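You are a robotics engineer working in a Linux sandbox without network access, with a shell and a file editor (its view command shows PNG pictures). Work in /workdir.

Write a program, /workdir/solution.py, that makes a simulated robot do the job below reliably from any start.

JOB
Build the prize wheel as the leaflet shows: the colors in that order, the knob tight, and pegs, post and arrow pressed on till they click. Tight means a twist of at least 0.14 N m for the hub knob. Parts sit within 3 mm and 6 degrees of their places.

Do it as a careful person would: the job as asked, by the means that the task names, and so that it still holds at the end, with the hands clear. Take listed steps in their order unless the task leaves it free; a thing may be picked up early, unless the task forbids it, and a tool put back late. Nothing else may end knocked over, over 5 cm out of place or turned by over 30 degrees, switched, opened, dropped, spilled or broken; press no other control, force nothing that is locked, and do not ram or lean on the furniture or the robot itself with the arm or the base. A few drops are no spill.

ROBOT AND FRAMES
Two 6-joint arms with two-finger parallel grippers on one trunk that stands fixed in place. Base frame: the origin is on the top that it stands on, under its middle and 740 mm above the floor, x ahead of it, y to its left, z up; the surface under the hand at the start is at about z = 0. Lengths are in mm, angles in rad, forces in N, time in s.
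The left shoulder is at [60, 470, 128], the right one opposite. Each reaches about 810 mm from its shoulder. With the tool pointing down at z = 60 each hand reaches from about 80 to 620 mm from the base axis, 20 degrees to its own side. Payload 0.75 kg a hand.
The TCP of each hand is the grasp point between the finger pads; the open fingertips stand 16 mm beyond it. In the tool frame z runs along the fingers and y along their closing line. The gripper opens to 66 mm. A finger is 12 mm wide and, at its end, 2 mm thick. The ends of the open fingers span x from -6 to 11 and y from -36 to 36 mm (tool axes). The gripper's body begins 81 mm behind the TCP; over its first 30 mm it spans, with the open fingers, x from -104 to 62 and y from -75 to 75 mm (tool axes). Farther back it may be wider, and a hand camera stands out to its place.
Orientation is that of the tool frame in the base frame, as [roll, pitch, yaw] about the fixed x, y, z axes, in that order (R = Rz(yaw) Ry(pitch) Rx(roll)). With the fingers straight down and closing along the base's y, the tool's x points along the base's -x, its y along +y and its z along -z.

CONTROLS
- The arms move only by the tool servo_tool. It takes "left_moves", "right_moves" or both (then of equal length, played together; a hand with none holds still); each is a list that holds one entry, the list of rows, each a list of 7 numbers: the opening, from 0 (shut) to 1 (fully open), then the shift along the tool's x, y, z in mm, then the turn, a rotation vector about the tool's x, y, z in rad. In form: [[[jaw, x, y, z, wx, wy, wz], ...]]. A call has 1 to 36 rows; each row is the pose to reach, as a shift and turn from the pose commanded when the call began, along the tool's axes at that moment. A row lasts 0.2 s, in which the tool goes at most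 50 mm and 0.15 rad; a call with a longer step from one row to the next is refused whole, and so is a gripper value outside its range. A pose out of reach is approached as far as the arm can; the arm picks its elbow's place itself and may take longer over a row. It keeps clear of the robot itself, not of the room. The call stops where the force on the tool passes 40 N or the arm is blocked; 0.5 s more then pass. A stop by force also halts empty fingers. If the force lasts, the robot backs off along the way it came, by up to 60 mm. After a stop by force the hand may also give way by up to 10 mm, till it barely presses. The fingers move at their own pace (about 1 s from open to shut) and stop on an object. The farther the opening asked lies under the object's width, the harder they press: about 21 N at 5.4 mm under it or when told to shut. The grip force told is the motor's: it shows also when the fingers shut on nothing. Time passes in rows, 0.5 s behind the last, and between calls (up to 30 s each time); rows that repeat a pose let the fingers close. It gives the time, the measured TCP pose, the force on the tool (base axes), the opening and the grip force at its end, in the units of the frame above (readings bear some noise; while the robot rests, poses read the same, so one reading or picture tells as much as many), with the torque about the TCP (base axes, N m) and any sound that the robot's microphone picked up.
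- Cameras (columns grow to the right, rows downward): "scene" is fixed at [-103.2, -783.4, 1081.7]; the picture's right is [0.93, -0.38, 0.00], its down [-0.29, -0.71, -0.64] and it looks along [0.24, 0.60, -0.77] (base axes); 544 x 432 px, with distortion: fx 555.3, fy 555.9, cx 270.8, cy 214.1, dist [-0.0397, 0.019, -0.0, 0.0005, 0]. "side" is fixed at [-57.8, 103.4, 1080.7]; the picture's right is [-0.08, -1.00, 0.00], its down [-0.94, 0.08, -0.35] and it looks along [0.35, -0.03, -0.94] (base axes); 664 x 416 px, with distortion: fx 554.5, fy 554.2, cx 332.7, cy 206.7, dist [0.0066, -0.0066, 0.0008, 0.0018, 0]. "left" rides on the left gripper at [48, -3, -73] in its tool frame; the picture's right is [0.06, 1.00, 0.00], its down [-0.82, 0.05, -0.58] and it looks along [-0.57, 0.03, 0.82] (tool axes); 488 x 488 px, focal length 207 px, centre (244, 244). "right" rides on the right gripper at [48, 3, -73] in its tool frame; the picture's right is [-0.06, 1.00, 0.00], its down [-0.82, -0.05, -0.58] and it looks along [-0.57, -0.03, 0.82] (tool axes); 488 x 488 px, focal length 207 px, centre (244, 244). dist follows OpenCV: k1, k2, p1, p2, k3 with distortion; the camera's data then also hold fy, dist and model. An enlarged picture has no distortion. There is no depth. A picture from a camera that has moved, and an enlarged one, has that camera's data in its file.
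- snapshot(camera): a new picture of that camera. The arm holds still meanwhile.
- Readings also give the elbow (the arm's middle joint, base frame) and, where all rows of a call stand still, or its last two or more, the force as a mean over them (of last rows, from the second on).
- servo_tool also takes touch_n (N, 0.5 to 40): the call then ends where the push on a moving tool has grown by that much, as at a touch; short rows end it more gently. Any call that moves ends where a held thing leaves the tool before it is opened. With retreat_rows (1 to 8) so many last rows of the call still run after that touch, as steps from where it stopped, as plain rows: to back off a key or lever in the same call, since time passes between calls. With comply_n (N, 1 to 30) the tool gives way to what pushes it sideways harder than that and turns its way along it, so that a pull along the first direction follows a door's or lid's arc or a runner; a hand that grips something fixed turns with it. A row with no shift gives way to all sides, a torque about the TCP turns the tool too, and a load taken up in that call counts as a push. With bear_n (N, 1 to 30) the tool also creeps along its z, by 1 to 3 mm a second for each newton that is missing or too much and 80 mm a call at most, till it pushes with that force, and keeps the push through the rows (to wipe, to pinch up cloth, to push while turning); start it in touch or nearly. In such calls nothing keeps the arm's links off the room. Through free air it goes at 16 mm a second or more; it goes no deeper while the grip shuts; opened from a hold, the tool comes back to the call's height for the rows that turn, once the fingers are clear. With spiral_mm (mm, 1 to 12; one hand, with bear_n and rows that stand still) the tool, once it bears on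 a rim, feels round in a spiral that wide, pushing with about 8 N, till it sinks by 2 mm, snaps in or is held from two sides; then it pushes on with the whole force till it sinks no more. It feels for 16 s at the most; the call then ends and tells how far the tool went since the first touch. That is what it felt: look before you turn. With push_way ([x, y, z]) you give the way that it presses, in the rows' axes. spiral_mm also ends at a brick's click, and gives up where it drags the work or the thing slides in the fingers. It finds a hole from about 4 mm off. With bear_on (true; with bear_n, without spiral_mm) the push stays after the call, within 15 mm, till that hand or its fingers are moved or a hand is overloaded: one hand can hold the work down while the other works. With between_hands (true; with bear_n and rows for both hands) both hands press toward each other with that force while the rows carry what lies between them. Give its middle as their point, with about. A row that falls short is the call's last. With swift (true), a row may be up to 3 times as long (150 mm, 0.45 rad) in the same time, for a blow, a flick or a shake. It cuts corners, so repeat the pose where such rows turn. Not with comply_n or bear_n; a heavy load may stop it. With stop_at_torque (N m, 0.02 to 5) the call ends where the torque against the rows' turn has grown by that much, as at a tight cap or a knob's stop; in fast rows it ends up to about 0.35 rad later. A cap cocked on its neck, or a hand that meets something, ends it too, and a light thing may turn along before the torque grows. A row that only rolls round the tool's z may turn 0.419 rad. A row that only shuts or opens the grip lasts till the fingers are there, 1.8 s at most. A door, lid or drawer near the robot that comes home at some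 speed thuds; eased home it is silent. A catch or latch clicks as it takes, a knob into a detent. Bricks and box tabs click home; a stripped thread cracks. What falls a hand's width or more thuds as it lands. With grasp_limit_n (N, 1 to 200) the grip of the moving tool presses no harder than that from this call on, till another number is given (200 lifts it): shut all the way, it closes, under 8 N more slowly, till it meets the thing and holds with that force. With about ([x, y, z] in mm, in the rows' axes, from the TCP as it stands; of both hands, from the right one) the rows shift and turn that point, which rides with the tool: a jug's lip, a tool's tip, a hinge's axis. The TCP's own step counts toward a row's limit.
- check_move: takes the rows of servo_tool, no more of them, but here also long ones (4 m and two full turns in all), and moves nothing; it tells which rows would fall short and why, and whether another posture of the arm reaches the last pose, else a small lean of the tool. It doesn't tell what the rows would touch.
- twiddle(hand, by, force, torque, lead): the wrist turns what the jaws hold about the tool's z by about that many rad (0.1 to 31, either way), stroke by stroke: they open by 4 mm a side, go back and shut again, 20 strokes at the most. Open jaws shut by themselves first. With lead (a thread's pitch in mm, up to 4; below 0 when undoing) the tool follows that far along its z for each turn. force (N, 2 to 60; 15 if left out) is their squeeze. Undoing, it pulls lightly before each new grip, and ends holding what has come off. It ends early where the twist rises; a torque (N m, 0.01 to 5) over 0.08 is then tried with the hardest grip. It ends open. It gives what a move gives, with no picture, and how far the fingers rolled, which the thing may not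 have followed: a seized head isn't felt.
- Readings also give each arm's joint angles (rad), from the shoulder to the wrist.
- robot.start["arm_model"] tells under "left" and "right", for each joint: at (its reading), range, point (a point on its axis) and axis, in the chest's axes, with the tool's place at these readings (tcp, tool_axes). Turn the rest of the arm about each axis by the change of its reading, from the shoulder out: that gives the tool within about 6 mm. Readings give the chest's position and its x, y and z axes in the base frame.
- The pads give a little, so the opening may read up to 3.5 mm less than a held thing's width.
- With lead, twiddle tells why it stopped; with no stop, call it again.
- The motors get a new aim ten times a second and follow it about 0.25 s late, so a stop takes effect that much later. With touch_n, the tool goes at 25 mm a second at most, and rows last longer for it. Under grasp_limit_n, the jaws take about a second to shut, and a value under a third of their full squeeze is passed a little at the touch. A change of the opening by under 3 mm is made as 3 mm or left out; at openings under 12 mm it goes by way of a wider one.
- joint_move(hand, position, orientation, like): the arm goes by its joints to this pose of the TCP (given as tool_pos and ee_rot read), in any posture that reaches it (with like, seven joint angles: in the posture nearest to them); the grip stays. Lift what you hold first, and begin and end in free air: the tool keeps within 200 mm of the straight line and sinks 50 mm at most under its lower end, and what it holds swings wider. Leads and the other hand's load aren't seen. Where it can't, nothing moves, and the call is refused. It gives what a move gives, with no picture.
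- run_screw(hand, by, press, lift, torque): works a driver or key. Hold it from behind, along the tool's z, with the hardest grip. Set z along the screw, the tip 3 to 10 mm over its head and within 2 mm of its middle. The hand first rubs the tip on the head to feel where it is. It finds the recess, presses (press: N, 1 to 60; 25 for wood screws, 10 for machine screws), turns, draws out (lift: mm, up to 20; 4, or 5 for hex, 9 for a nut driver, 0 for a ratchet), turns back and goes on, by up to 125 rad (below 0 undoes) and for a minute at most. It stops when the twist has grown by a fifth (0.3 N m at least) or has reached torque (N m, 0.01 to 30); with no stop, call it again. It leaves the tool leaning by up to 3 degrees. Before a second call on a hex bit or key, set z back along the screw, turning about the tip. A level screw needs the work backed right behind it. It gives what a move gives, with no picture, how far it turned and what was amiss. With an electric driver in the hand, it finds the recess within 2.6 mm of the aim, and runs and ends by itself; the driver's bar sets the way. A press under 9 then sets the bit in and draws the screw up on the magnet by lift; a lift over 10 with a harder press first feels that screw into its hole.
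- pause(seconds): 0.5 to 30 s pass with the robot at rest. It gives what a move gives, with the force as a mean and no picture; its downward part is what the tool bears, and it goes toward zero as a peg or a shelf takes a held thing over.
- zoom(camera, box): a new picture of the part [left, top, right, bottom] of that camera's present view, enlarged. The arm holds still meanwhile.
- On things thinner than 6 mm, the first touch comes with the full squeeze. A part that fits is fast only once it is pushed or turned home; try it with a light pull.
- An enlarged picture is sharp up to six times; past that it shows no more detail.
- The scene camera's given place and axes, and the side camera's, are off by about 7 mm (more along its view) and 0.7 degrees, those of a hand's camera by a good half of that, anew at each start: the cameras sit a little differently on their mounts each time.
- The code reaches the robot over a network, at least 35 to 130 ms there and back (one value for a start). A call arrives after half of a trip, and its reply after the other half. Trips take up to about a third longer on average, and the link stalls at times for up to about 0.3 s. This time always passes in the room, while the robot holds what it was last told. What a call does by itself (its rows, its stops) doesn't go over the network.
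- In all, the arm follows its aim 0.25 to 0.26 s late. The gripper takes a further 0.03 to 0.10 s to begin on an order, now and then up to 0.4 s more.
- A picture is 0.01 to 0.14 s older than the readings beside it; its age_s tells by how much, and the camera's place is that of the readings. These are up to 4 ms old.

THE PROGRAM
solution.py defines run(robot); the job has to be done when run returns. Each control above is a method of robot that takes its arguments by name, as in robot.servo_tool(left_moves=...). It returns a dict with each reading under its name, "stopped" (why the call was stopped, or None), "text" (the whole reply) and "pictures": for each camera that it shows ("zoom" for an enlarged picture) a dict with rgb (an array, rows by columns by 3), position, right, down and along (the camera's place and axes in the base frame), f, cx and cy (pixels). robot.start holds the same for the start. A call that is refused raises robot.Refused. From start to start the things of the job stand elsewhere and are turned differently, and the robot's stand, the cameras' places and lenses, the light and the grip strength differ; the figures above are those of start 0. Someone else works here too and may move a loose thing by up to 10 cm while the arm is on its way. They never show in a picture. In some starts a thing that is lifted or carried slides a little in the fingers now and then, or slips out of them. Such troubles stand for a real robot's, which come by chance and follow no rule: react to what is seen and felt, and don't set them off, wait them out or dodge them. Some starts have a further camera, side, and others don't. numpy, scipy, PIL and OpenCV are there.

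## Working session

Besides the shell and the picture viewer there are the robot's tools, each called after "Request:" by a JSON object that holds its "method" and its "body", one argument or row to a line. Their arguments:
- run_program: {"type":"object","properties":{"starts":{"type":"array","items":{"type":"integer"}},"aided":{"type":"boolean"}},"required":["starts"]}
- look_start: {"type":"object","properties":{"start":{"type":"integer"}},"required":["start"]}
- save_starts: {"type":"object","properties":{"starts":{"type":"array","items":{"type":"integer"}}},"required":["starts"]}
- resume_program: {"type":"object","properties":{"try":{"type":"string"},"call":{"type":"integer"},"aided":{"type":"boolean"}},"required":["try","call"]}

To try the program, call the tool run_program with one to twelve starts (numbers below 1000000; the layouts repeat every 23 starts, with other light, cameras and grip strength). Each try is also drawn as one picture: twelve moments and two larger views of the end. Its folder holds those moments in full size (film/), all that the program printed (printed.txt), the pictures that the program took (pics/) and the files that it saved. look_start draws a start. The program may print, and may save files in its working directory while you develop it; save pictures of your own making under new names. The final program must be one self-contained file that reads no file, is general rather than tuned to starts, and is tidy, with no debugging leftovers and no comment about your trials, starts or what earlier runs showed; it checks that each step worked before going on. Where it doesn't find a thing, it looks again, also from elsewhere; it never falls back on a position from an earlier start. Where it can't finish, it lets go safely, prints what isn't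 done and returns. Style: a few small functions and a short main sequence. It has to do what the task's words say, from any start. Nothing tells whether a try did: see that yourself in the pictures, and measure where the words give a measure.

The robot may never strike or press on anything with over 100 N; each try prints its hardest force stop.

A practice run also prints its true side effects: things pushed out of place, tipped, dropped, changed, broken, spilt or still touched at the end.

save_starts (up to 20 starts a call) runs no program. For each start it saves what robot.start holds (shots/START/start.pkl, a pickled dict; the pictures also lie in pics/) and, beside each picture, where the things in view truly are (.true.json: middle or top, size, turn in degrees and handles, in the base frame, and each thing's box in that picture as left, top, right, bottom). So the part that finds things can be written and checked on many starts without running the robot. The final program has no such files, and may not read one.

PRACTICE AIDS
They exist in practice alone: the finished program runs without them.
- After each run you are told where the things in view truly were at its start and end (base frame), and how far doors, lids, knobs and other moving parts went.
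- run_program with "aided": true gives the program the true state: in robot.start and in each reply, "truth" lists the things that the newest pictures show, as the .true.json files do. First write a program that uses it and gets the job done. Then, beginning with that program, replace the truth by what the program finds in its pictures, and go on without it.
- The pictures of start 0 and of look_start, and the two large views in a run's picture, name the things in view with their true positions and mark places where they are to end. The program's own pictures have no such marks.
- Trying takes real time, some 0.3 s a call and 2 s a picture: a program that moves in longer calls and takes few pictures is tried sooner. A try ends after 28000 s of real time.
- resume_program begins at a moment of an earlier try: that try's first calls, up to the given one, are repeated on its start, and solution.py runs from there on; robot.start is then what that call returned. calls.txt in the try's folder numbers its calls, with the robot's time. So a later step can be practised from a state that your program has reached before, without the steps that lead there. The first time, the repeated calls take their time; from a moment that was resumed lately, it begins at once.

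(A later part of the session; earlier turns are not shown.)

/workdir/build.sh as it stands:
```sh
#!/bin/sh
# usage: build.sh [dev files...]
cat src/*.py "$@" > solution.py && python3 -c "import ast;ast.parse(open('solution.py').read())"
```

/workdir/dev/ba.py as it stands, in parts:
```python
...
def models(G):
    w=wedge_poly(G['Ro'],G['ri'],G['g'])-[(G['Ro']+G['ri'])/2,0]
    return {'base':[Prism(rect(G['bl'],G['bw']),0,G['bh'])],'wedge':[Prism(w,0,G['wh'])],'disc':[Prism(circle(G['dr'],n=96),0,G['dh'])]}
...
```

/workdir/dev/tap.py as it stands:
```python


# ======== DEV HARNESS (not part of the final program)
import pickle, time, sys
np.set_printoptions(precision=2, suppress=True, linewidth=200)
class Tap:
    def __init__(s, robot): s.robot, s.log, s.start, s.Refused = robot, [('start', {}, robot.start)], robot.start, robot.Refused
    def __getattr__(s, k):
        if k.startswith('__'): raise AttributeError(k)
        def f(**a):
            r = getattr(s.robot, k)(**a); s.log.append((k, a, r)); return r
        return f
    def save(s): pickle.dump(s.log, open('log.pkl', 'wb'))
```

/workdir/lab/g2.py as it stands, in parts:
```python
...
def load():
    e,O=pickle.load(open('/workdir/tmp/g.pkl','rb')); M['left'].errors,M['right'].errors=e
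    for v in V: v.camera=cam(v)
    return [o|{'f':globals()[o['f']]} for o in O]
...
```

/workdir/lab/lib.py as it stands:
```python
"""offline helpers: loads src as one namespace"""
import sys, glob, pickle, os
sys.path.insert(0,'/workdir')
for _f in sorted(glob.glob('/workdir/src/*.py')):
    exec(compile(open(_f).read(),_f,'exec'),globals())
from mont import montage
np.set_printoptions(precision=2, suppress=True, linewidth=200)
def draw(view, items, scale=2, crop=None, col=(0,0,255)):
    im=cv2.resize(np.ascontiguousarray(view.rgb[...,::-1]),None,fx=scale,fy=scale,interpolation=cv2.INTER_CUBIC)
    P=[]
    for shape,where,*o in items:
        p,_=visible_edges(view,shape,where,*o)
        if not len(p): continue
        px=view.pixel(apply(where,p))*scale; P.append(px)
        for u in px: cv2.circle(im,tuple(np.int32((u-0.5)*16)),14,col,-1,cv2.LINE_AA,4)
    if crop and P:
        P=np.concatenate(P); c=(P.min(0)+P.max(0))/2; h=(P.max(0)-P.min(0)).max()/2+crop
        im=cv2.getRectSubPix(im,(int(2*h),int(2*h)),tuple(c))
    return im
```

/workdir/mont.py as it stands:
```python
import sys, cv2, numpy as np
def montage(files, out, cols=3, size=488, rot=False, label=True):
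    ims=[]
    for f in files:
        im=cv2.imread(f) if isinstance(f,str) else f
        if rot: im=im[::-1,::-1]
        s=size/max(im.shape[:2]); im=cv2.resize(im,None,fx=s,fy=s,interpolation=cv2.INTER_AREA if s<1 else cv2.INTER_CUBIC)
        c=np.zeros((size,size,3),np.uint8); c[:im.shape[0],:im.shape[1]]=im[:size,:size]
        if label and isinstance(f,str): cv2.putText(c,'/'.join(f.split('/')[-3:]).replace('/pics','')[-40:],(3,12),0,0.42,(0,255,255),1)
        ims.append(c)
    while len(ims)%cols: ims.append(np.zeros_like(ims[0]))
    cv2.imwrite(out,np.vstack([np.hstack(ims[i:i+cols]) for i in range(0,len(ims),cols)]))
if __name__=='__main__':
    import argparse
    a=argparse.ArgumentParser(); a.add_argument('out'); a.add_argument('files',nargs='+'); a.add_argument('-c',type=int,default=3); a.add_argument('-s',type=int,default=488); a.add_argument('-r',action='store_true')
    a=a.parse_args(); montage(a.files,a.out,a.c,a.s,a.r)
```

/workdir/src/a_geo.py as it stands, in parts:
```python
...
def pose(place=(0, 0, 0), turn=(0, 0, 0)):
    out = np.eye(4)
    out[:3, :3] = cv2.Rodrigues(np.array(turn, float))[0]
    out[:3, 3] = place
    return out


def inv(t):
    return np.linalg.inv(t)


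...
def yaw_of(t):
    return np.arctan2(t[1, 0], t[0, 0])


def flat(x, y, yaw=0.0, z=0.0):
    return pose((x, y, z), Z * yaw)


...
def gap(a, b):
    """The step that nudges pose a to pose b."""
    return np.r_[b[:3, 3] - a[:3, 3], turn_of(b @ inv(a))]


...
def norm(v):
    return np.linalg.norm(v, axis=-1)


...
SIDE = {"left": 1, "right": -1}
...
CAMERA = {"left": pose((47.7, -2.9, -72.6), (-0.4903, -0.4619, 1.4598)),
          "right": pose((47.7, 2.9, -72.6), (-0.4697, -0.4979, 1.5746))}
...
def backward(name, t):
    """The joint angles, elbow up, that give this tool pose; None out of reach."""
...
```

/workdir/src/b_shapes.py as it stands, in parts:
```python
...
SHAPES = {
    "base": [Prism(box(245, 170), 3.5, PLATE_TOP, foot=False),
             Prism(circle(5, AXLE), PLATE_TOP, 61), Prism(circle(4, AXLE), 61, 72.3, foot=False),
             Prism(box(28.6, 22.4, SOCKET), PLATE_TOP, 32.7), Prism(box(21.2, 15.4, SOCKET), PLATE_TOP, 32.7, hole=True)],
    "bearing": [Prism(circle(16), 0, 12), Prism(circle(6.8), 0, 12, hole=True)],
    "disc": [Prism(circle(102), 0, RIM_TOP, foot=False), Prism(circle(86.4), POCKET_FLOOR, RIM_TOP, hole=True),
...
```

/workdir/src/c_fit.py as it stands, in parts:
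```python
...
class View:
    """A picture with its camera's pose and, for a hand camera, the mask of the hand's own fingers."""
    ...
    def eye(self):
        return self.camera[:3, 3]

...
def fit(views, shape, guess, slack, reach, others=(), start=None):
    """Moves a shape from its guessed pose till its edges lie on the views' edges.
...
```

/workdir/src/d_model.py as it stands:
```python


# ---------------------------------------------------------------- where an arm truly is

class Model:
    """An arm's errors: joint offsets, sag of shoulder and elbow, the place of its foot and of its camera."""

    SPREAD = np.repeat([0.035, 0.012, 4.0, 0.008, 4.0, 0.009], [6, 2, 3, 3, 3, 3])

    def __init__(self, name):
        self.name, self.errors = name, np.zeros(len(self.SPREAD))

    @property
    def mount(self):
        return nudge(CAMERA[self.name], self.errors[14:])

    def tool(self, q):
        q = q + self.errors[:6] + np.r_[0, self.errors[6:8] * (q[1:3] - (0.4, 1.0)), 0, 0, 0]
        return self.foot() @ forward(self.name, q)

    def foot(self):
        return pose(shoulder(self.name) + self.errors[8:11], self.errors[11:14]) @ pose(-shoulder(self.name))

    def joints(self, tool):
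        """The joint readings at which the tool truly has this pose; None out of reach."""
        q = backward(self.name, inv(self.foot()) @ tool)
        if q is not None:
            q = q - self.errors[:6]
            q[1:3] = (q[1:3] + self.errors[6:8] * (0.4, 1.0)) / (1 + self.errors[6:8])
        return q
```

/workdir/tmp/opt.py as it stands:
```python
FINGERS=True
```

Request:
{"method": "run_program", "body": {
  "starts": [1],
  "aided": true
}}

```text
start 1: the program ran to its end; ended at 161 s after 66 calls; force stops 0; side effects: none; picture: runs/009_start1/film.png
truly, at the start (base frame, mm): wheel base middle [345.0, 32.0, 37.0], turned -91.0 degrees; thrust bearing middle [57.0, 272.0, 6.0], turned -15.0 degrees; prize wheel disc middle [378.0, 338.0, 15.0], turned 83.0 degrees; red wedge middle [105.0, -328.0, 7.0], turned -76.0 degrees; blue wedge middle [436.0, -163.0, 7.0], turned -22.0 degrees; yellow wedge middle [347.0, -343.0, 7.0], turned 12.0 degrees; purple wedge middle [564.0, -231.0, 7.0], turned -43.0 degrees; orange wedge middle [312.0, -171.0, 7.0], turned 165.0 degrees; green wedge middle [87.0, -124.0, 7.0], turned 174.0 degrees; wheel peg middle [500.0, 29.0, 7.0], turned -65.0 degrees; wheel peg middle [196.0, 110.0, 7.0], turned -6.0 degrees; wheel peg middle [231.0, 241.0, 7.0], turned 60.0 degrees; wheel peg middle [152.0, 235.0, 7.0], turned 144.0 degrees; wheel peg middle [280.0, 199.0, 7.0], turned -10.0 degrees; wheel peg middle [165.0, -128.0, 7.0], turned -9.0 degrees; hub knob middle [229.0, 371.0, 11.0], turned -89.0 degrees
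truly, at the end (base frame, mm): wheel base middle [345.0, 32.0, 37.0], turned -91.0 degrees; thrust bearing middle [57.0, 272.0, 6.0], turned -15.0 degrees; prize wheel disc middle [378.0, 338.0, 15.0], turned 83.0 degrees; red wedge middle [105.0, -328.0, 7.0], turned -76.0 degrees; blue wedge middle [436.0, -163.0, 7.0], turned -22.0 degrees; yellow wedge middle [347.0, -343.0, 7.0], turned 12.0 degrees; purple wedge middle [564.0, -231.0, 7.0], turned -43.0 degrees; orange wedge middle [312.0, -171.0, 7.0], turned 165.0 degrees; green wedge middle [87.0, -124.0, 7.0], turned 174.0 degrees; wheel peg middle [500.0, 29.0, 7.0], turned -65.0 degrees; wheel peg middle [196.0, 110.0, 7.0], turned -6.0 degrees; wheel peg middle [231.0, 241.0, 7.0], turned 60.0 degrees; wheel peg middle [152.0, 235.0, 7.0], turned 144.0 degrees; wheel peg middle [280.0, 199.0, 7.0], turned -10.0 degrees; wheel peg middle [165.0, -128.0, 7.0], turned -9.0 degrees; hub knob middle [229.0, 371.0, 11.0], turned -89.0 degrees
no 2.3
```

```bash
cd /workdir; echo "FINGERS=False" > tmp/opt.py; ./build.sh dev/tap.py dev/e9.py tmp/opt.py; cat >> lab/lib.py <<'E'
def runlog(run):
    return pickle.load(open(glob.glob('/workdir/runs/%s*/log.pkl'%run)[0],'rb'))
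def views_of(log):
    out=[]; last=log[0][2]
    for k,(m,a,r) in enumerate(log):
        if m in('snapshot','zoom'):
            n=a['camera']; v=View(r['pictures']['zoom' if m=='zoom' else n]); v.arm=n; v.call=k; v.zoom=m=='zoom'; v.truth=r.get('truth')
            if n in SIDE: v.q=backward(n,v.camera@inv(CAMERA[n])); v.width=last[n+'_gripper_width']
            out.append(v)
        elif 'left_tool_pos' in r: last=r
    return out
def bgr(v): return np.ascontiguousarray(v.rgb[...,::-1])
E
cd lab; python3 - <<'E'
from lib import *
V=views_of(runlog('009')); print(len(V))
montage([bgr(v)[:330] for v in V[:6]+V[12:18]],'/workdir/tmp/a.png',4,488)
im=cv2.imread('/workdir/tmp/a.png'); cv2.imwrite('/workdir/tmp/a.png',np.vstack([im[k*488:k*488+330] for k in range(3)]))
montage([bgr(v) for v in V[-6:]],'/workdir/tmp/b.png',3,600)
E
```

```text
29
```

View /workdir/tmp/a.png

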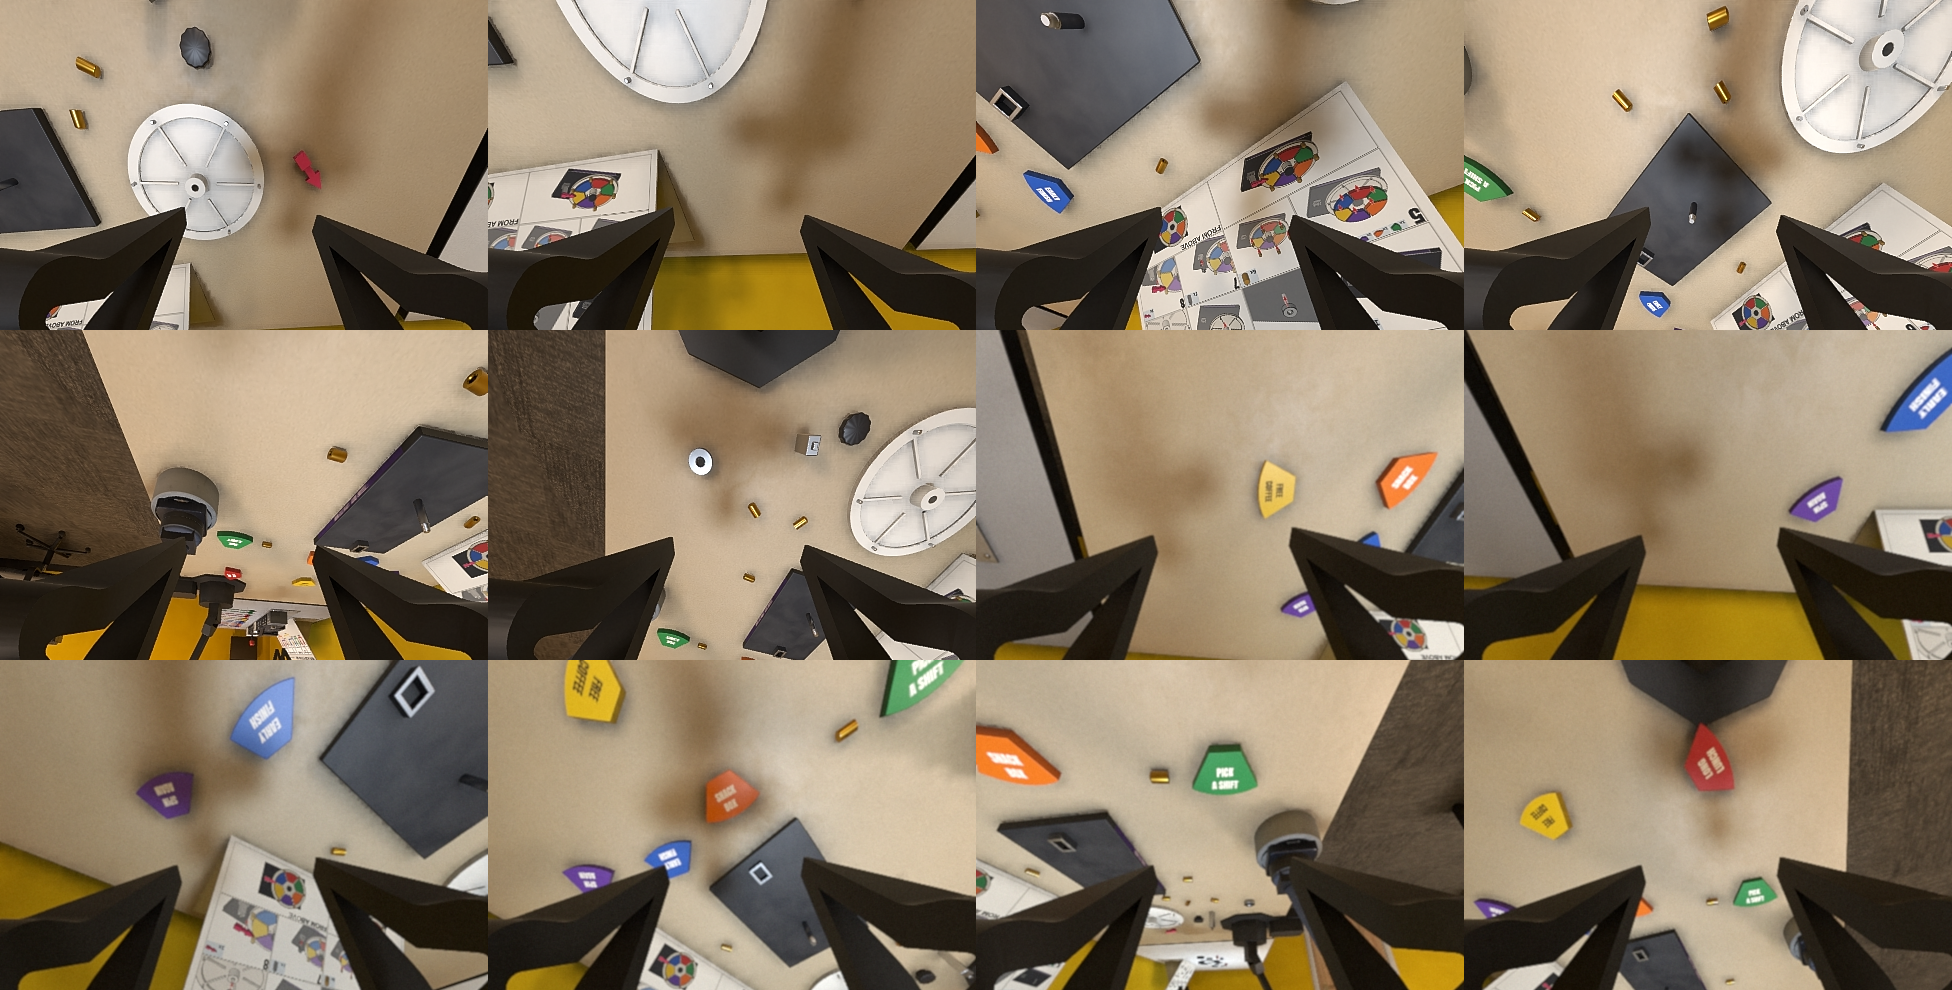

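View /workdir/tmp/b.png

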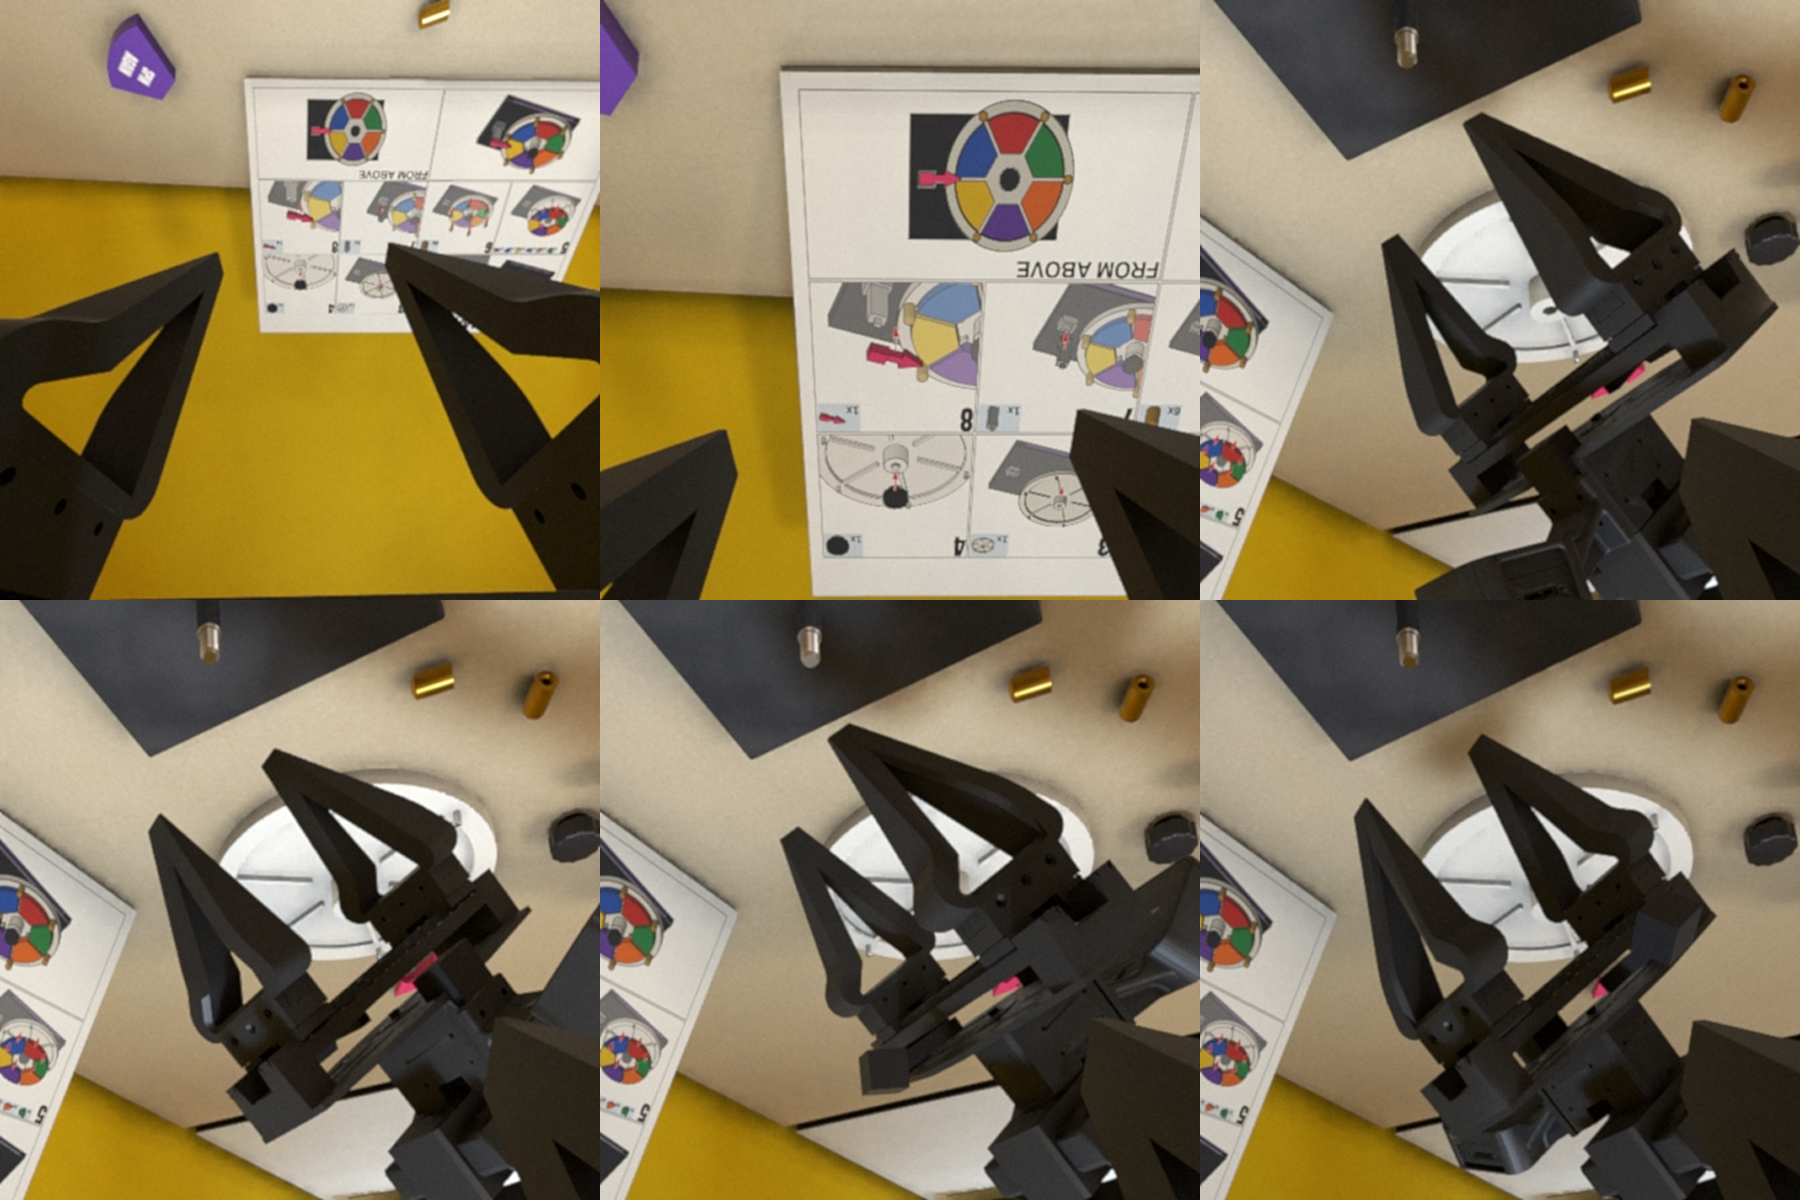

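Request:
{"method": "run_program", "body": {
  "starts": [0,2,3,5,6,7],
  "aided": true
}}

```text
start 0: the program crashed; ended at 40 s after 22 calls; force stops 0; side effects: none; picture: runs/010_start0/film.png
truly, at the start (base frame, mm): wheel base middle [324.0, 51.0, 37.0], turned -95.0 degrees; thrust bearing middle [53.0, 115.0, 6.0], turned -16.0 degrees; prize wheel disc middle [381.0, 354.0, 15.0], turned -94.0 degrees; red wedge middle [137.0, -272.0, 7.0], turned 130.0 degrees; blue wedge middle [369.0, -173.0, 7.0], turned 117.0 degrees; yellow wedge middle [282.0, -290.0, 7.0], turned 101.0 degrees; purple wedge middle [434.0, -289.0, 7.0], turned -62.0 degrees; orange wedge middle [476.0, -113.0, 7.0], turned -95.0 degrees; green wedge middle [130.0, -76.0, 7.0], turned 77.0 degrees; wheel peg middle [195.0, 186.0, 7.0], turned 112.0 degrees; wheel peg middle [123.0, 103.0, 7.0], turned 83.0 degrees; wheel peg middle [486.0, -13.0, 7.0], turned 56.0 degrees; wheel peg middle [366.0, 213.0, 7.0], turned 80.0 degrees; wheel peg middle [520.0, 87.0, 7.0], turned -51.0 degrees; wheel peg middle [491.0, 35.0, 7.0], turned 142.0 degrees; hub knob middle [117.0, 287.0, 11.0], turned -166.0 degrees
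truly, at the end (base frame, mm): wheel base middle [324.0, 51.0, 37.0], turned -95.0 degrees; thrust bearing middle [53.0, 115.0, 6.0], turned -16.0 degrees; prize wheel disc middle [381.0, 354.0, 15.0], turned -94.0 degrees; red wedge middle [137.0, -272.0, 7.0], turned 130.0 degrees; blue wedge middle [369.0, -173.0, 7.0], turned 117.0 degrees; yellow wedge middle [282.0, -290.0, 7.0], turned 101.0 degrees; purple wedge middle [434.0, -289.0, 7.0], turned -62.0 degrees; orange wedge middle [476.0, -113.0, 7.0], turned -95.0 degrees; green wedge middle [130.0, -76.0, 7.0], turned 77.0 degrees; wheel peg middle [195.0, 186.0, 7.0], turned 112.0 degrees; wheel peg middle [123.0, 103.0, 7.0], turned 83.0 degrees; wheel peg middle [486.0, -13.0, 7.0], turned 56.0 degrees; wheel peg middle [366.0, 213.0, 7.0], turned 80.0 degrees; wheel peg middle [520.0, 87.0, 7.0], turned -51.0 degrees; wheel peg middle [491.0, 35.0, 7.0], turned 142.0 degrees; hub knob middle [117.0, 287.0, 11.0], turned -166.0 degrees
Traceback (most recent call last):
  File "solution.py", line 470, in run
    jgo(A,T); A.look(); tags.append(('cal',yaw,tilt+dt,d))
    ~~~^^^^^
  File "solution.py", line 448, in jgo
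    A.follow(P+[P[-1]]*2); qs=[backward(A.name,p) for p in P]
    ~~~~~~~~^^^^^^^^^^^^^
  File "solution.py", line 392, in follow
    reply = self.note(self.robot.servo_tool(**{self.name + "_moves": [rows]}, **options))
                      ~~~~~~~~~~~~~~~~~~~~~^^^^^^^^^^^^^^^^^^^^^^^^^^^^^^^^^^^^^^^^^^^^^
  File "solution.py", line 430, in f
    r = getattr(s.robot, k)(**a); s.log.append((k, a, r)); return r
Refused: row 9 steps farther than a row can; nothing moved

start 2: the program crashed; ended at 40 s after 22 calls; force stops 0; side effects: none; picture: runs/010_start2/film.png
truly, at the start (base frame, mm): wheel base middle [336.0, 87.0, 37.0], turned -85.0 degrees; thrust bearing middle [203.0, 122.0, 6.0], turned 19.0 degrees; prize wheel disc middle [365.0, 391.0, 15.0], turned -92.0 degrees; red wedge middle [329.0, -147.0, 7.0], turned 7.0 degrees; blue wedge middle [494.0, -205.0, 7.0], turned -89.0 degrees; yellow wedge middle [119.0, -138.0, 7.0], turned 68.0 degrees; purple wedge middle [44.0, -294.0, 7.0], turned 102.0 degrees; orange wedge middle [283.0, -252.0, 7.0], turned -131.0 degrees; green wedge middle [512.0, -361.0, 7.0], turned 67.0 degrees; wheel peg middle [203.0, 419.0, 7.0], turned 32.0 degrees; wheel peg middle [145.0, 147.0, 7.0], turned 92.0 degrees; wheel peg middle [485.0, -20.0, 7.0], turned 93.0 degrees; wheel peg middle [183.0, 73.0, 7.0], turned 15.0 degrees; wheel peg middle [483.0, 35.0, 7.0], turned -110.0 degrees; wheel peg middle [249.0, -142.0, 7.0], turned 133.0 degrees; hub knob middle [197.0, 257.0, 11.0], turned -77.0 degrees
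truly, at the end (base frame, mm): wheel base middle [336.0, 87.0, 37.0], turned -85.0 degrees; thrust bearing middle [203.0, 122.0, 6.0], turned 19.0 degrees; prize wheel disc middle [365.0, 391.0, 15.0], turned -92.0 degrees; red wedge middle [329.0, -147.0, 7.0], turned 7.0 degrees; blue wedge middle [494.0, -205.0, 7.0], turned -89.0 degrees; yellow wedge middle [119.0, -138.0, 7.0], turned 68.0 degrees; purple wedge middle [44.0, -294.0, 7.0], turned 102.0 degrees; orange wedge middle [283.0, -252.0, 7.0], turned -131.0 degrees; green wedge middle [512.0, -361.0, 7.0], turned 67.0 degrees; wheel peg middle [203.0, 419.0, 7.0], turned 32.0 degrees; wheel peg middle [145.0, 147.0, 7.0], turned 92.0 degrees; wheel peg middle [485.0, -20.0, 7.0], turned 93.0 degrees; wheel peg middle [183.0, 73.0, 7.0], turned 15.0 degrees; wheel peg middle [483.0, 35.0, 7.0], turned -110.0 degrees; wheel peg middle [249.0, -142.0, 7.0], turned 133.0 degrees; hub knob middle [197.0, 257.0, 11.0], turned -77.0 degrees
Traceback (most recent call last):
  File "solution.py", line 470, in run
    jgo(A,T); A.look(); tags.append(('cal',yaw,tilt+dt,d))
    ~~~^^^^^
  File "solution.py", line 448, in jgo
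    A.follow(P+[P[-1]]*2); qs=[backward(A.name,p) for p in P]
    ~~~~~~~~^^^^^^^^^^^^^
  File "solution.py", line 392, in follow
    reply = self.note(self.robot.servo_tool(**{self.name + "_moves": [rows]}, **options))
                      ~~~~~~~~~~~~~~~~~~~~~^^^^^^^^^^^^^^^^^^^^^^^^^^^^^^^^^^^^^^^^^^^^^
  File "solution.py", line 430, in f
    r = getattr(s.robot, k)(**a); s.log.append((k, a, r)); return r
Refused: row 7 steps farther than a row can; nothing moved

start 3: the program ran to its end; ended at 126 s after 57 calls; force stops 0; side effects: none; picture: runs/010_start3/film.png
truly, at the start (base frame, mm): wheel base middle [362.0, -25.0, 37.0], turned -90.0 degrees; thrust bearing middle [328.0, 406.0, 6.0], turned 52.0 degrees; prize wheel disc middle [394.0, 250.0, 15.0], turned -87.0 degrees; red wedge middle [321.0, -483.0, 7.0], turned -174.0 degrees; blue wedge middle [433.0, -243.0, 7.0], turned -7.0 degrees; yellow wedge middle [324.0, -225.0, 7.0], turned -171.0 degrees; purple wedge middle [58.0, -177.0, 7.0], turned -63.0 degrees; orange wedge middle [382.0, -363.0, 7.0], turned 169.0 degrees; green wedge middle [144.0, -358.0, 7.0], turned 169.0 degrees; wheel peg middle [223.0, -1.0, 7.0], turned -166.0 degrees; wheel peg middle [294.0, -315.0, 7.0], turned 127.0 degrees; wheel peg middle [152.0, 18.0, 7.0], turned -58.0 degrees; wheel peg middle [96.0, -38.0, 7.0], turned 102.0 degrees; wheel peg middle [170.0, -226.0, 7.0], turned -96.0 degrees; wheel peg middle [123.0, -90.0, 7.0], turned -60.0 degrees; hub knob middle [225.0, 60.0, 11.0], turned -148.0 degrees
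truly, at the end (base frame, mm): wheel base middle [362.0, -25.0, 37.0], turned -90.0 degrees; thrust bearing middle [328.0, 406.0, 6.0], turned 52.0 degrees; prize wheel disc middle [394.0, 250.0, 15.0], turned -87.0 degrees; red wedge middle [321.0, -483.0, 7.0], turned -174.0 degrees; blue wedge middle [433.0, -243.0, 7.0], turned -7.0 degrees; yellow wedge middle [324.0, -225.0, 7.0], turned -171.0 degrees; purple wedge middle [58.0, -177.0, 7.0], turned -63.0 degrees; orange wedge middle [382.0, -363.0, 7.0], turned 169.0 degrees; green wedge middle [144.0, -358.0, 7.0], turned 169.0 degrees; wheel peg middle [223.0, -1.0, 7.0], turned -166.0 degrees; wheel peg middle [294.0, -315.0, 7.0], turned 127.0 degrees; wheel peg middle [152.0, 18.0, 7.0], turned -58.0 degrees; wheel peg middle [96.0, -38.0, 7.0], turned 102.0 degrees; wheel peg middle [170.0, -226.0, 7.0], turned -96.0 degrees; wheel peg middle [123.0, -90.0, 7.0], turned -60.0 degrees; hub knob middle [225.0, 60.0, 11.0], turned -148.0 degrees

start 5: the program ran to its end; ended at 115 s after 53 calls; force stops 0; side effects: none; picture: runs/010_start5/film.png
truly, at the start (base frame, mm): wheel base middle [318.0, -68.0, 37.0], turned -88.0 degrees; thrust bearing middle [173.0, -69.0, 6.0], turned 4.0 degrees; prize wheel disc middle [384.0, 229.0, 15.0], turned -102.0 degrees; red wedge middle [252.0, -436.0, 7.0], turned 72.0 degrees; blue wedge middle [86.0, -266.0, 7.0], turned -101.0 degrees; yellow wedge middle [167.0, -203.0, 7.0], turned -93.0 degrees; purple wedge middle [352.0, -380.0, 7.0], turned -71.0 degrees; orange wedge middle [260.0, -264.0, 7.0], turned -120.0 degrees; green wedge middle [349.0, -256.0, 7.0], turned -89.0 degrees; wheel peg middle [174.0, -116.0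, 7.0], turned 76.0 degrees; wheel peg middle [159.0, -24.0, 7.0], turned -104.0 degrees; wheel peg middle [201.0, 166.0, 7.0], turned 72.0 degrees; wheel peg middle [488.0, -125.0, 7.0], turned -147.0 degrees; wheel peg middle [154.0, 49.0, 7.0], turned 179.0 degrees; wheel peg middle [486.0, -332.0, 7.0], turned 93.0 degrees; hub knob middle [83.0, 338.0, 11.0], turned 153.0 degrees
truly, at the end (base frame, mm): wheel base middle [318.0, -68.0, 37.0], turned -88.0 degrees; thrust bearing middle [173.0, -69.0, 6.0], turned 4.0 degrees; prize wheel disc middle [384.0, 229.0, 15.0], turned -102.0 degrees; red wedge middle [252.0, -436.0, 7.0], turned 72.0 degrees; blue wedge middle [86.0, -266.0, 7.0], turned -101.0 degrees; yellow wedge middle [167.0, -203.0, 7.0], turned -93.0 degrees; purple wedge middle [352.0, -380.0, 7.0], turned -71.0 degrees; orange wedge middle [260.0, -264.0, 7.0], turned -120.0 degrees; green wedge middle [349.0, -256.0, 7.0], turned -89.0 degrees; wheel peg middle [174.0, -116.0, 7.0], turned 76.0 degrees; wheel peg middle [159.0, -24.0, 7.0], turned -104.0 degrees; wheel peg middle [201.0, 166.0, 7.0], turned 72.0 degrees; wheel peg middle [488.0, -125.0, 7.0], turned -147.0 degrees; wheel peg middle [154.0, 49.0, 7.0], turned 179.0 degrees; wheel peg middle [486.0, -332.0, 7.0], turned 93.0 degrees; hub knob middle [83.0, 338.0, 11.0], turned 153.0 degrees
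no 2.3
no -2.3

start 6: the program crashed; ended at 40 s after 22 calls; force stops 0; side effects: none; picture: runs/010_start6/film.png
truly, at the start (base frame, mm): wheel base middle [339.0, 66.0, 37.0], turned -95.0 degrees; thrust bearing middle [76.0, 315.0, 6.0], turned -163.0 degrees; prize wheel disc middle [459.0, 439.0, 15.0], turned -89.0 degrees; red wedge middle [177.0, -309.0, 7.0], turned 90.0 degrees; blue wedge middle [477.0, -39.0, 7.0], turned 95.0 degrees; yellow wedge middle [501.0, -270.0, 7.0], turned -55.0 degrees; purple wedge middle [176.0, -86.0, 7.0], turned 8.0 degrees; orange wedge middle [301.0, -228.0, 7.0], turned -173.0 degrees; green wedge middle [326.0, -380.0, 7.0], turned -91.0 degrees; wheel peg middle [197.0, 25.0, 7.0], turned -60.0 degrees; wheel peg middle [172.0, -13.0, 7.0], turned -2.0 degrees; wheel peg middle [407.0, -111.0, 7.0], turned -105.0 degrees; wheel peg middle [157.0, 113.0, 7.0], turned -146.0 degrees; wheel peg middle [327.0, 247.0, 7.0], turned -48.0 degrees; wheel peg middle [482.0, 122.0, 7.0], turned 89.0 degrees; hub knob middle [176.0, 176.0, 11.0], turned 126.0 degrees
truly, at the end (base frame, mm): wheel base middle [339.0, 66.0, 37.0], turned -95.0 degrees; thrust bearing middle [76.0, 315.0, 6.0], turned -163.0 degrees; prize wheel disc middle [459.0, 439.0, 15.0], turned -89.0 degrees; red wedge middle [177.0, -309.0, 7.0], turned 90.0 degrees; blue wedge middle [477.0, -39.0, 7.0], turned 95.0 degrees; yellow wedge middle [501.0, -270.0, 7.0], turned -55.0 degrees; purple wedge middle [176.0, -86.0, 7.0], turned 8.0 degrees; orange wedge middle [301.0, -228.0, 7.0], turned -173.0 degrees; green wedge middle [326.0, -380.0, 7.0], turned -91.0 degrees; wheel peg middle [197.0, 25.0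, 7.0], turned -60.0 degrees; wheel peg middle [172.0, -13.0, 7.0], turned -2.0 degrees; wheel peg middle [407.0, -111.0, 7.0], turned -105.0 degrees; wheel peg middle [157.0, 113.0, 7.0], turned -146.0 degrees; wheel peg middle [327.0, 247.0, 7.0], turned -48.0 degrees; wheel peg middle [482.0, 122.0, 7.0], turned 89.0 degrees; hub knob middle [176.0, 176.0, 11.0], turned 126.0 degrees
Traceback (most recent call last):
  File "solution.py", line 470, in run
    jgo(A,T); A.look(); tags.append(('cal',yaw,tilt+dt,d))
    ~~~^^^^^
  File "solution.py", line 448, in jgo
    A.follow(P+[P[-1]]*2); qs=[backward(A.name,p) for p in P]
    ~~~~~~~~^^^^^^^^^^^^^
  File "solution.py", line 392, in follow
    reply = self.note(self.robot.servo_tool(**{self.name + "_moves": [rows]}, **options))
                      ~~~~~~~~~~~~~~~~~~~~~^^^^^^^^^^^^^^^^^^^^^^^^^^^^^^^^^^^^^^^^^^^^^
  File "solution.py", line 430, in f
    r = getattr(s.robot, k)(**a); s.log.append((k, a, r)); return r
Refused: row 9 steps farther than a row can; nothing moved

start 7: the program ran to its end; ended at 111 s after 53 calls; force stops 0; side effects: none; picture: runs/010_start7/film.png
truly, at the start (base frame, mm): wheel base middle [340.0, -53.0, 37.0], turned -90.0 degrees; thrust bearing middle [96.0, 205.0, 6.0], turned -39.0 degrees; prize wheel disc middle [365.0, 256.0, 15.0], turned -92.0 degrees; red wedge middle [320.0, -404.0, 7.0], turned 29.0 degrees; blue wedge middle [478.0, -255.0, 7.0], turned -13.0 degrees; yellow wedge middle [273.0, -501.0, 7.0], turned 172.0 degrees; purple wedge middle [341.0, -262.0, 7.0], turned 23.0 degrees; orange wedge middle [487.0, -150.0, 7.0], turned -117.0 degrees; green wedge middle [200.0, -246.0, 7.0], turned 152.0 degrees; wheel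 peg middle [401.0, 107.0, 7.0], turned -105.0 degrees; wheel peg middle [147.0, 117.0, 7.0], turned 19.0 degrees; wheel peg middle [201.0, -114.0, 7.0], turned -41.0 degrees; wheel peg middle [460.0, -35.0, 7.0], turned -168.0 degrees; wheel peg middle [507.0, -70.0, 7.0], turned -39.0 degrees; wheel peg middle [116.0, -352.0, 7.0], turned 101.0 degrees; hub knob middle [475.0, 49.0, 11.0], turned -86.0 degrees
truly, at the end (base frame, mm): wheel base middle [340.0, -53.0, 37.0], turned -90.0 degrees; thrust bearing middle [96.0, 205.0, 6.0], turned -39.0 degrees; prize wheel disc middle [365.0, 256.0, 15.0], turned -92.0 degrees; red wedge middle [320.0, -404.0, 7.0], turned 29.0 degrees; blue wedge middle [478.0, -255.0, 7.0], turned -13.0 degrees; yellow wedge middle [273.0, -501.0, 7.0], turned 172.0 degrees; purple wedge middle [341.0, -262.0, 7.0], turned 23.0 degrees; orange wedge middle [487.0, -150.0, 7.0], turned -117.0 degrees; green wedge middle [200.0, -246.0, 7.0], turned 152.0 degrees; wheel peg middle [401.0, 107.0, 7.0], turned -105.0 degrees; wheel peg middle [147.0, 117.0, 7.0], turned 19.0 degrees; wheel peg middle [201.0, -114.0, 7.0], turned -41.0 degrees; wheel peg middle [460.0, -35.0, 7.0], turned -168.0 degrees; wheel peg middle [507.0, -70.0, 7.0], turned -39.0 degrees; wheel peg middle [116.0, -352.0, 7.0], turned 101.0 degrees; hub knob middle [475.0, 49.0, 11.0], turned -86.0 degrees
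no 2.3
no -2.3
```

```bash
cd /workdir; cat >> src/d_model.py <<'E'


class Sighting:
    """Where a thing that lies still was seen, in the frame of the camera that saw it."""

    def __init__(self, view, key, found):
        self.arm, self.q, self.key, self.seen = view.arm, view.q, key, inv(view.camera) @ found.pose
        axes = np.kron(np.eye(2), found.pose[:3, :3])
        spread = axes.T @ inv(found.info + np.diag([1e-3] * 3 + [10.0] * 3)) @ axes
        self.weight = np.linalg.cholesky(inv(spread + np.diag([0.25] * 3 + [0.0012] * 3) ** 2)).T

    def miss(self, model, where):
        off = inv(model.tool(self.q) @ model.mount @ self.seen) @ where
        return self.weight @ np.r_[off[:3, 3], cv2.Rodrigues(off[:3, :3])[0][:, 0]]


def adjust(models, sightings, places):
    """Fits the arms' errors and the flat places of the things to the sightings; returns the new places."""
    keys, size = sorted({s.key for s in sightings}), len(Model.SPREAD)
    ends = np.cumsum([size] * len(models))
    pattern = np.zeros((6 * len(sightings), ends[-1] + 3 * len(keys)))
    for row, s in zip(pattern.reshape(len(sightings), 6, -1), sightings):
        row[:, size * list(models).index(s.arm):][:, :size] = row[:, ends[-1] + 3 * keys.index(s.key):][:, :3] = 1

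    def unpack(x):
        *errors, rest = np.split(x, ends)
        for model, error in zip(models.values(), errors):
            model.errors = error * Model.SPREAD
        return {key: flat(*place) for key, place in zip(keys, rest.reshape(-1, 3))}

    def misses(x):
        found = unpack(x)
        rows = np.array([s.miss(models[s.arm], found[s.key]) for s in sightings])
        return np.r_[(rows / (1 + (norm(rows)[:, None] / 4) ** 2) ** 0.35).ravel(), x[:ends[-1]]]

    start = np.concatenate([model.errors / Model.SPREAD for model in models.values()] +
                           [[*places[key][:2, 3], yaw_of(places[key])] for key in keys])
    pattern = np.r_[pattern, np.eye(*pattern.shape[1:])[:ends[-1]]]
    return unpack(optimize.least_squares(misses, start, jac_sparsity=pattern, x_scale="jac", max_nfev=25, ftol=1e-4).x)
E
cat > lab/c1.py <<'E'
from lib import *
import time
def prep(run):
    log=runlog(run); V=views_of(log); M={n:Model(n) for n in SIDE}
    for v in V:
        if not v.zoom: cv2.fillPoly(v.free,[np.array([[0,225],[190,190],[195,235],[90,488],[0,488]]),np.array([[488,235],[295,188],[290,235],[380,488],[488,488]])],0)
    T={}
    for t in log[0][2]['truth']:
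        k=t['name']; x,y,_=t['centre']; a=np.radians(t['yaw'])
        if 'base' in k: T['base']=flat(x,y,a)
        elif 'disc' in k: T['disc']=flat(x,y,a)
        elif 'wedge' in k: T[k]=flat(x,y,a-np.pi/2)
    return log,V,M,T
def recam(V,M):
    for v in V: v.camera=M[v.arm].tool(v.q)@M[v.arm].mount
def calibrate(V,M,T,show=False):
    P=dict(T)
    for stage,(slack,reach,kinds) in enumerate((([10,10,10,.05,.05,.05],25,['base']),([3,3,3,.01,.01,.015],5,['base','disc','wedge']),([1.5,1.5,1.5,.005,.005,.007],2,['base','disc','wedge']))):
        S=[]; t0=time.time()
        for v in V:
            if v.zoom: continue
            for k,w in P.items():
                if k.split()[-1] not in kinds or norm(w[:3,3]-v.eye)>480: continue
                f=fit([v],SHAPES[k.split()[-1]],w,slack,reach)
                if f.count>(60 if k in('base','disc') else 15) and f.share>0.65: S.append(Sighting(v,k,f)); S[-1].call=v.call; S[-1].f=f
        t1=time.time(); P.update(adjust(M,S,P)); recam(V,M)
        m=[norm(s.miss(M[s.arm],P[s.key])) for s in S]
        if show: print(stage,len(S),'t %.1f %.1f'%(t1-t0,time.time()-t1),' '.join('%s%d:%.0f'%(s.key[0],s.call,x) for s,x in zip(S,m)))
    return P
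if __name__=='__main__':
  for run in sys.argv[1:]:
    log,V,M,T=prep(run); P=calibrate(V,M,T,True)
    for n in SIDE: print(n,M[n].errors/Model.SPREAD)
    print({k[:4]:(gap(T[k],P[k])[[0,1,5]]*[1,1,57]).round(1).tolist() for k in T})
    pickle.dump(({n:M[n].errors for n in M},P),open('/workdir/tmp/cal_%s.pkl'%run,'wb'))
E
cd lab; time python3 c1.py 009_start1 010_start3 010_start5 010_start7
```

```text
0 16 t 1.0 1.7 b9:15 b11:1 b13:27 b17:1 b19:1 b21:1 b23:20 b25:1 b27:1 b35:3 b37:11 b43:5 b45:8 b47:1 b49:2 b51:15
1 27 t 2.1 3.2 d5:10 b9:2 b9:0 b11:2 g11:2 g13:0 b17:1 p17:0 b19:2 b21:1 d21:2 b23:3 b25:1 b27:2 d27:1 o31:1 b35:8 b37:6 g37:1 r41:0 g41:1 b43:6 b45:4 b47:6 d47:4 b49:1 b51:14
2 43 t 2.2 2.6 d5:8 d7:5 b9:2 b9:0 b11:2 d11:1 g11:1 b13:3 g13:1 d15:2 b17:2 p17:0 g17:2 b19:2 o19:1 b21:1 d21:2 b23:2 b25:2 o25:1 g25:0 b27:2 d27:1 o27:1 o31:0 b35:2 b37:3 o37:1 g37:0 b39:1 o39:1 g39:1 r41:0 y41:0 g41:1 b43:2 d43:2 g45:0 b47:4 d47:2 b49:5 o49:2 g51:1
left [-0.23  0.   -0.14 -0.2  -0.44 -0.59 -0.01 -0.09 -0.02  0.22  0.1   0.36 -0.41 -0.03  1.29 -0.95 -1.29 -0.23  1.04 -0.08]
right [-0.07 -0.19  0.16 -0.47  0.57  0.39  0.14  0.17  0.02 -0.23  0.83 -1.07 -0.57 -0.01  0.16 -0.62 -0.75 -0.84 -0.37  0.16]
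{'base': [-0.7, -2.4, -0.7], 'disc': [3.0, -2.9, -0.1], 'red ': [2.6, 5.4, 0.3], 'blue': [5.8, -0.0, 0.4], 'yell': [-1.6, -2.8, 0.4], 'purp': [1.1, 7.5, -0.4], 'oran': [-2.2, -2.9, 0.0], 'gree': [-1.7, -0.4, 0.1]}
0 16 t 0.7 1.2 b9:1 b11:1 b17:3 b19:3 b21:4 b23:6 b25:2 b27:2 b35:5 b37:3 b43:2 b45:1 b47:2 b49:11 b51:1 b53:4
1 36 t 2.0 2.3 d5:3 d7:5 b9:2 b11:3 b17:3 b17:2 b19:4 b21:1 b23:6 b25:3 y25:1 b27:2 r31:0 y31:1 b33:1 b35:4 b35:14 b37:3 b37:1 y37:1 p39:1 p41:2 o41:0 g41:0 b43:2 b45:2 b47:3 y47:1 p47:1 b49:3 d49:4 b51:2 y51:1 b53:4 y53:2 p53:1
2 50 t 2.1 2.1 d5:2 d7:5 b9:3 d9:1 b11:2 d11:2 d15:2 b17:3 b17:2 b19:4 b19:2 y19:1 b21:4 d21:2 b23:6 b25:2 y25:1 b27:3 d27:1 y27:2 r31:0 y31:1 o31:1 b33:1 b35:3 b35:1 b37:2 b37:2 y37:1 o37:1 p39:1 p41:2 o41:1 g41:0 b43:2 d43:2 b45:1 b47:2 b47:1 y47:1 p47:1 b49:3 d49:2 b51:2 y51:1 b53:3 b53:2 y53:1 p53:0 o53:1
left [-0.32 -0.24  0.21  0.06 -1.   -0.17  0.1  -0.42 -0.07  0.54 -0.84 -0.43 -0.1  -0.05 -0.32 -0.3   0.27 -0.04 -0.3  -0.  ]
right [-0.5   0.06 -0.03  1.03  0.22 -0.45 -0.09  0.23  0.07 -0.56  0.92 -0.08 -0.07 -0.1  -0.23  0.46  1.46  0.59  0.01 -0.17]
{'base': [0.9, -1.2, -0.1], 'disc': [3.0, -1.3, -0.7], 'red ': [-2.2, -1.9, 0.2], 'blue': [-0.3, -2.6, -0.7], 'yell': [-0.2, -0.9, 0.0], 'purp': [-1.1, 0.4, 0.1], 'oran': [-1.3, -2.5, -0.4], 'gree': [-1.8, -1.0, 0.2]}
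0 9 t 0.6 1.3 b19:1 b21:1 b33:1 b39:2 b41:2 b43:1 b45:1 b47:3 b49:7
1 26 t 2.6 2.3 d11:2 d13:5 d15:1 b17:4 b17:1 y17:2 b19:1 d19:11 b21:4 b23:3 b23:1 y23:2 b33:1 o33:1 y37:1 b39:3 d39:3 b41:1 b43:2 o43:1 b45:2 d45:9 b47:3 b49:5 o49:1 g49:1
2 41 t 2.4 2.5 d11:1 d13:6 d15:1 b17:3 b17:1 y17:1 g17:1 b19:2 d19:1 g19:1 b21:3 b23:3 b23:1 y23:1 o23:1 o27:1 g27:1 b33:1 y33:0 o33:1 g33:3 y35:0 b37:1 y37:1 o37:1 b39:4 d39:1 g39:1 b41:1 y41:1 b43:3 o43:1 g43:1 b45:2 d45:11 b47:2 y47:1 o47:1 b49:3 o49:0 g49:1
left [ 0.09  0.18  0.15  1.27  1.08  0.15 -1.33 -1.13  0.03  0.01 -0.61  0.99 -1.21  0.03  0.77  0.02 -0.52  0.84  0.33  0.04]
right [ 0.06  0.31 -0.54  0.56 -0.6   2.45  0.07  0.54 -0.04 -0.02  0.85  0.27 -0.32  0.03  1.63  0.96  0.71  0.54 -0.09  0.54]
{'base': [2.3, 6.4, 0.8], 'disc': [-4.0, 2.5, 0.7], 'red ': [0.0, 0.0, -0.0], 'blue': [3.7, 3.1, 0.1], 'yell': [3.6, 3.7, 0.5], 'purp': [0.0, 0.0, 0.0], 'oran': [4.5, 3.9, 0.4], 'gree': [5.3, 5.5, 0.5]}
0 11 t 0.6 0.6 b17:2 b19:1 b21:2 b23:2 b33:28 b39:1 b41:2 b43:1 b45:2 b47:1 b49:2
1 42 t 1.8 2.2 d5:8 d7:8 b9:3 d11:3 d15:1 b17:3 b17:1 p17:2 o17:2 b19:2 d19:1 p19:8 b21:3 b21:1 o21:1 b23:4 g23:4 r27:1 y27:0 p27:2 b31:3 b33:1 b33:1 p33:1 g33:2 r37:1 p37:3 g37:1 b39:2 d39:2 o39:1 b41:3 d41:2 b43:1 b45:2 d45:2 o45:1 b47:1 o47:2 b49:2 b49:16 p49:3
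2 55 t 1.7 2.5 d5:1 d7:1 b9:2 d11:1 d15:0 b17:3 b17:0 p17:1 o17:1 b19:2 d19:1 p19:2 b21:1 b21:1 o21:1 b23:1 b23:0 o23:1 g23:2 r27:1 y27:0 p27:2 g27:2 b29:1 o29:1 b31:3 b31:0 o31:1 b33:1 b33:1 p33:1 g33:6 b35:2 r37:1 p37:1 g37:1 b39:2 d39:2 b39:2 o39:1 b41:2 d41:1 b43:2 r43:1 p43:1 b45:2 d45:1 o45:1 b47:1 p47:1 o47:1 b49:2 r49:1 b49:1 p49:1
left [-0.44  0.1   0.07  1.08 -0.04  0.48 -0.08 -0.18 -0.06  0.    0.14  0.21 -0.54 -0.09  0.92 -0.19  0.37 -0.16  0.92  0.15]
right [-0.14 -0.1  -0.17 -0.01  0.81 -0.35  0.05  0.14  0.06 -0.02  0.69 -0.21  0.77 -0.02  0.48 -0.67  2.56 -0.28  0.43 -0.01]
{'base': [-2.9, 0.5, -0.3], 'disc': [-1.4, -0.1, -0.5], 'red ': [-3.5, -0.1, -0.0], 'blue': [-3.6, -0.8, -0.4], 'yell': [-5.3, -0.3, 0.2], 'purp': [-3.2, -0.2, 0.1], 'oran': [-2.6, -0.7, 0.4], 'gree': [-3.3, 0.8, 0.3]}
real	0m46.534s
user	0m46.074s
sys	0m0.408s
```

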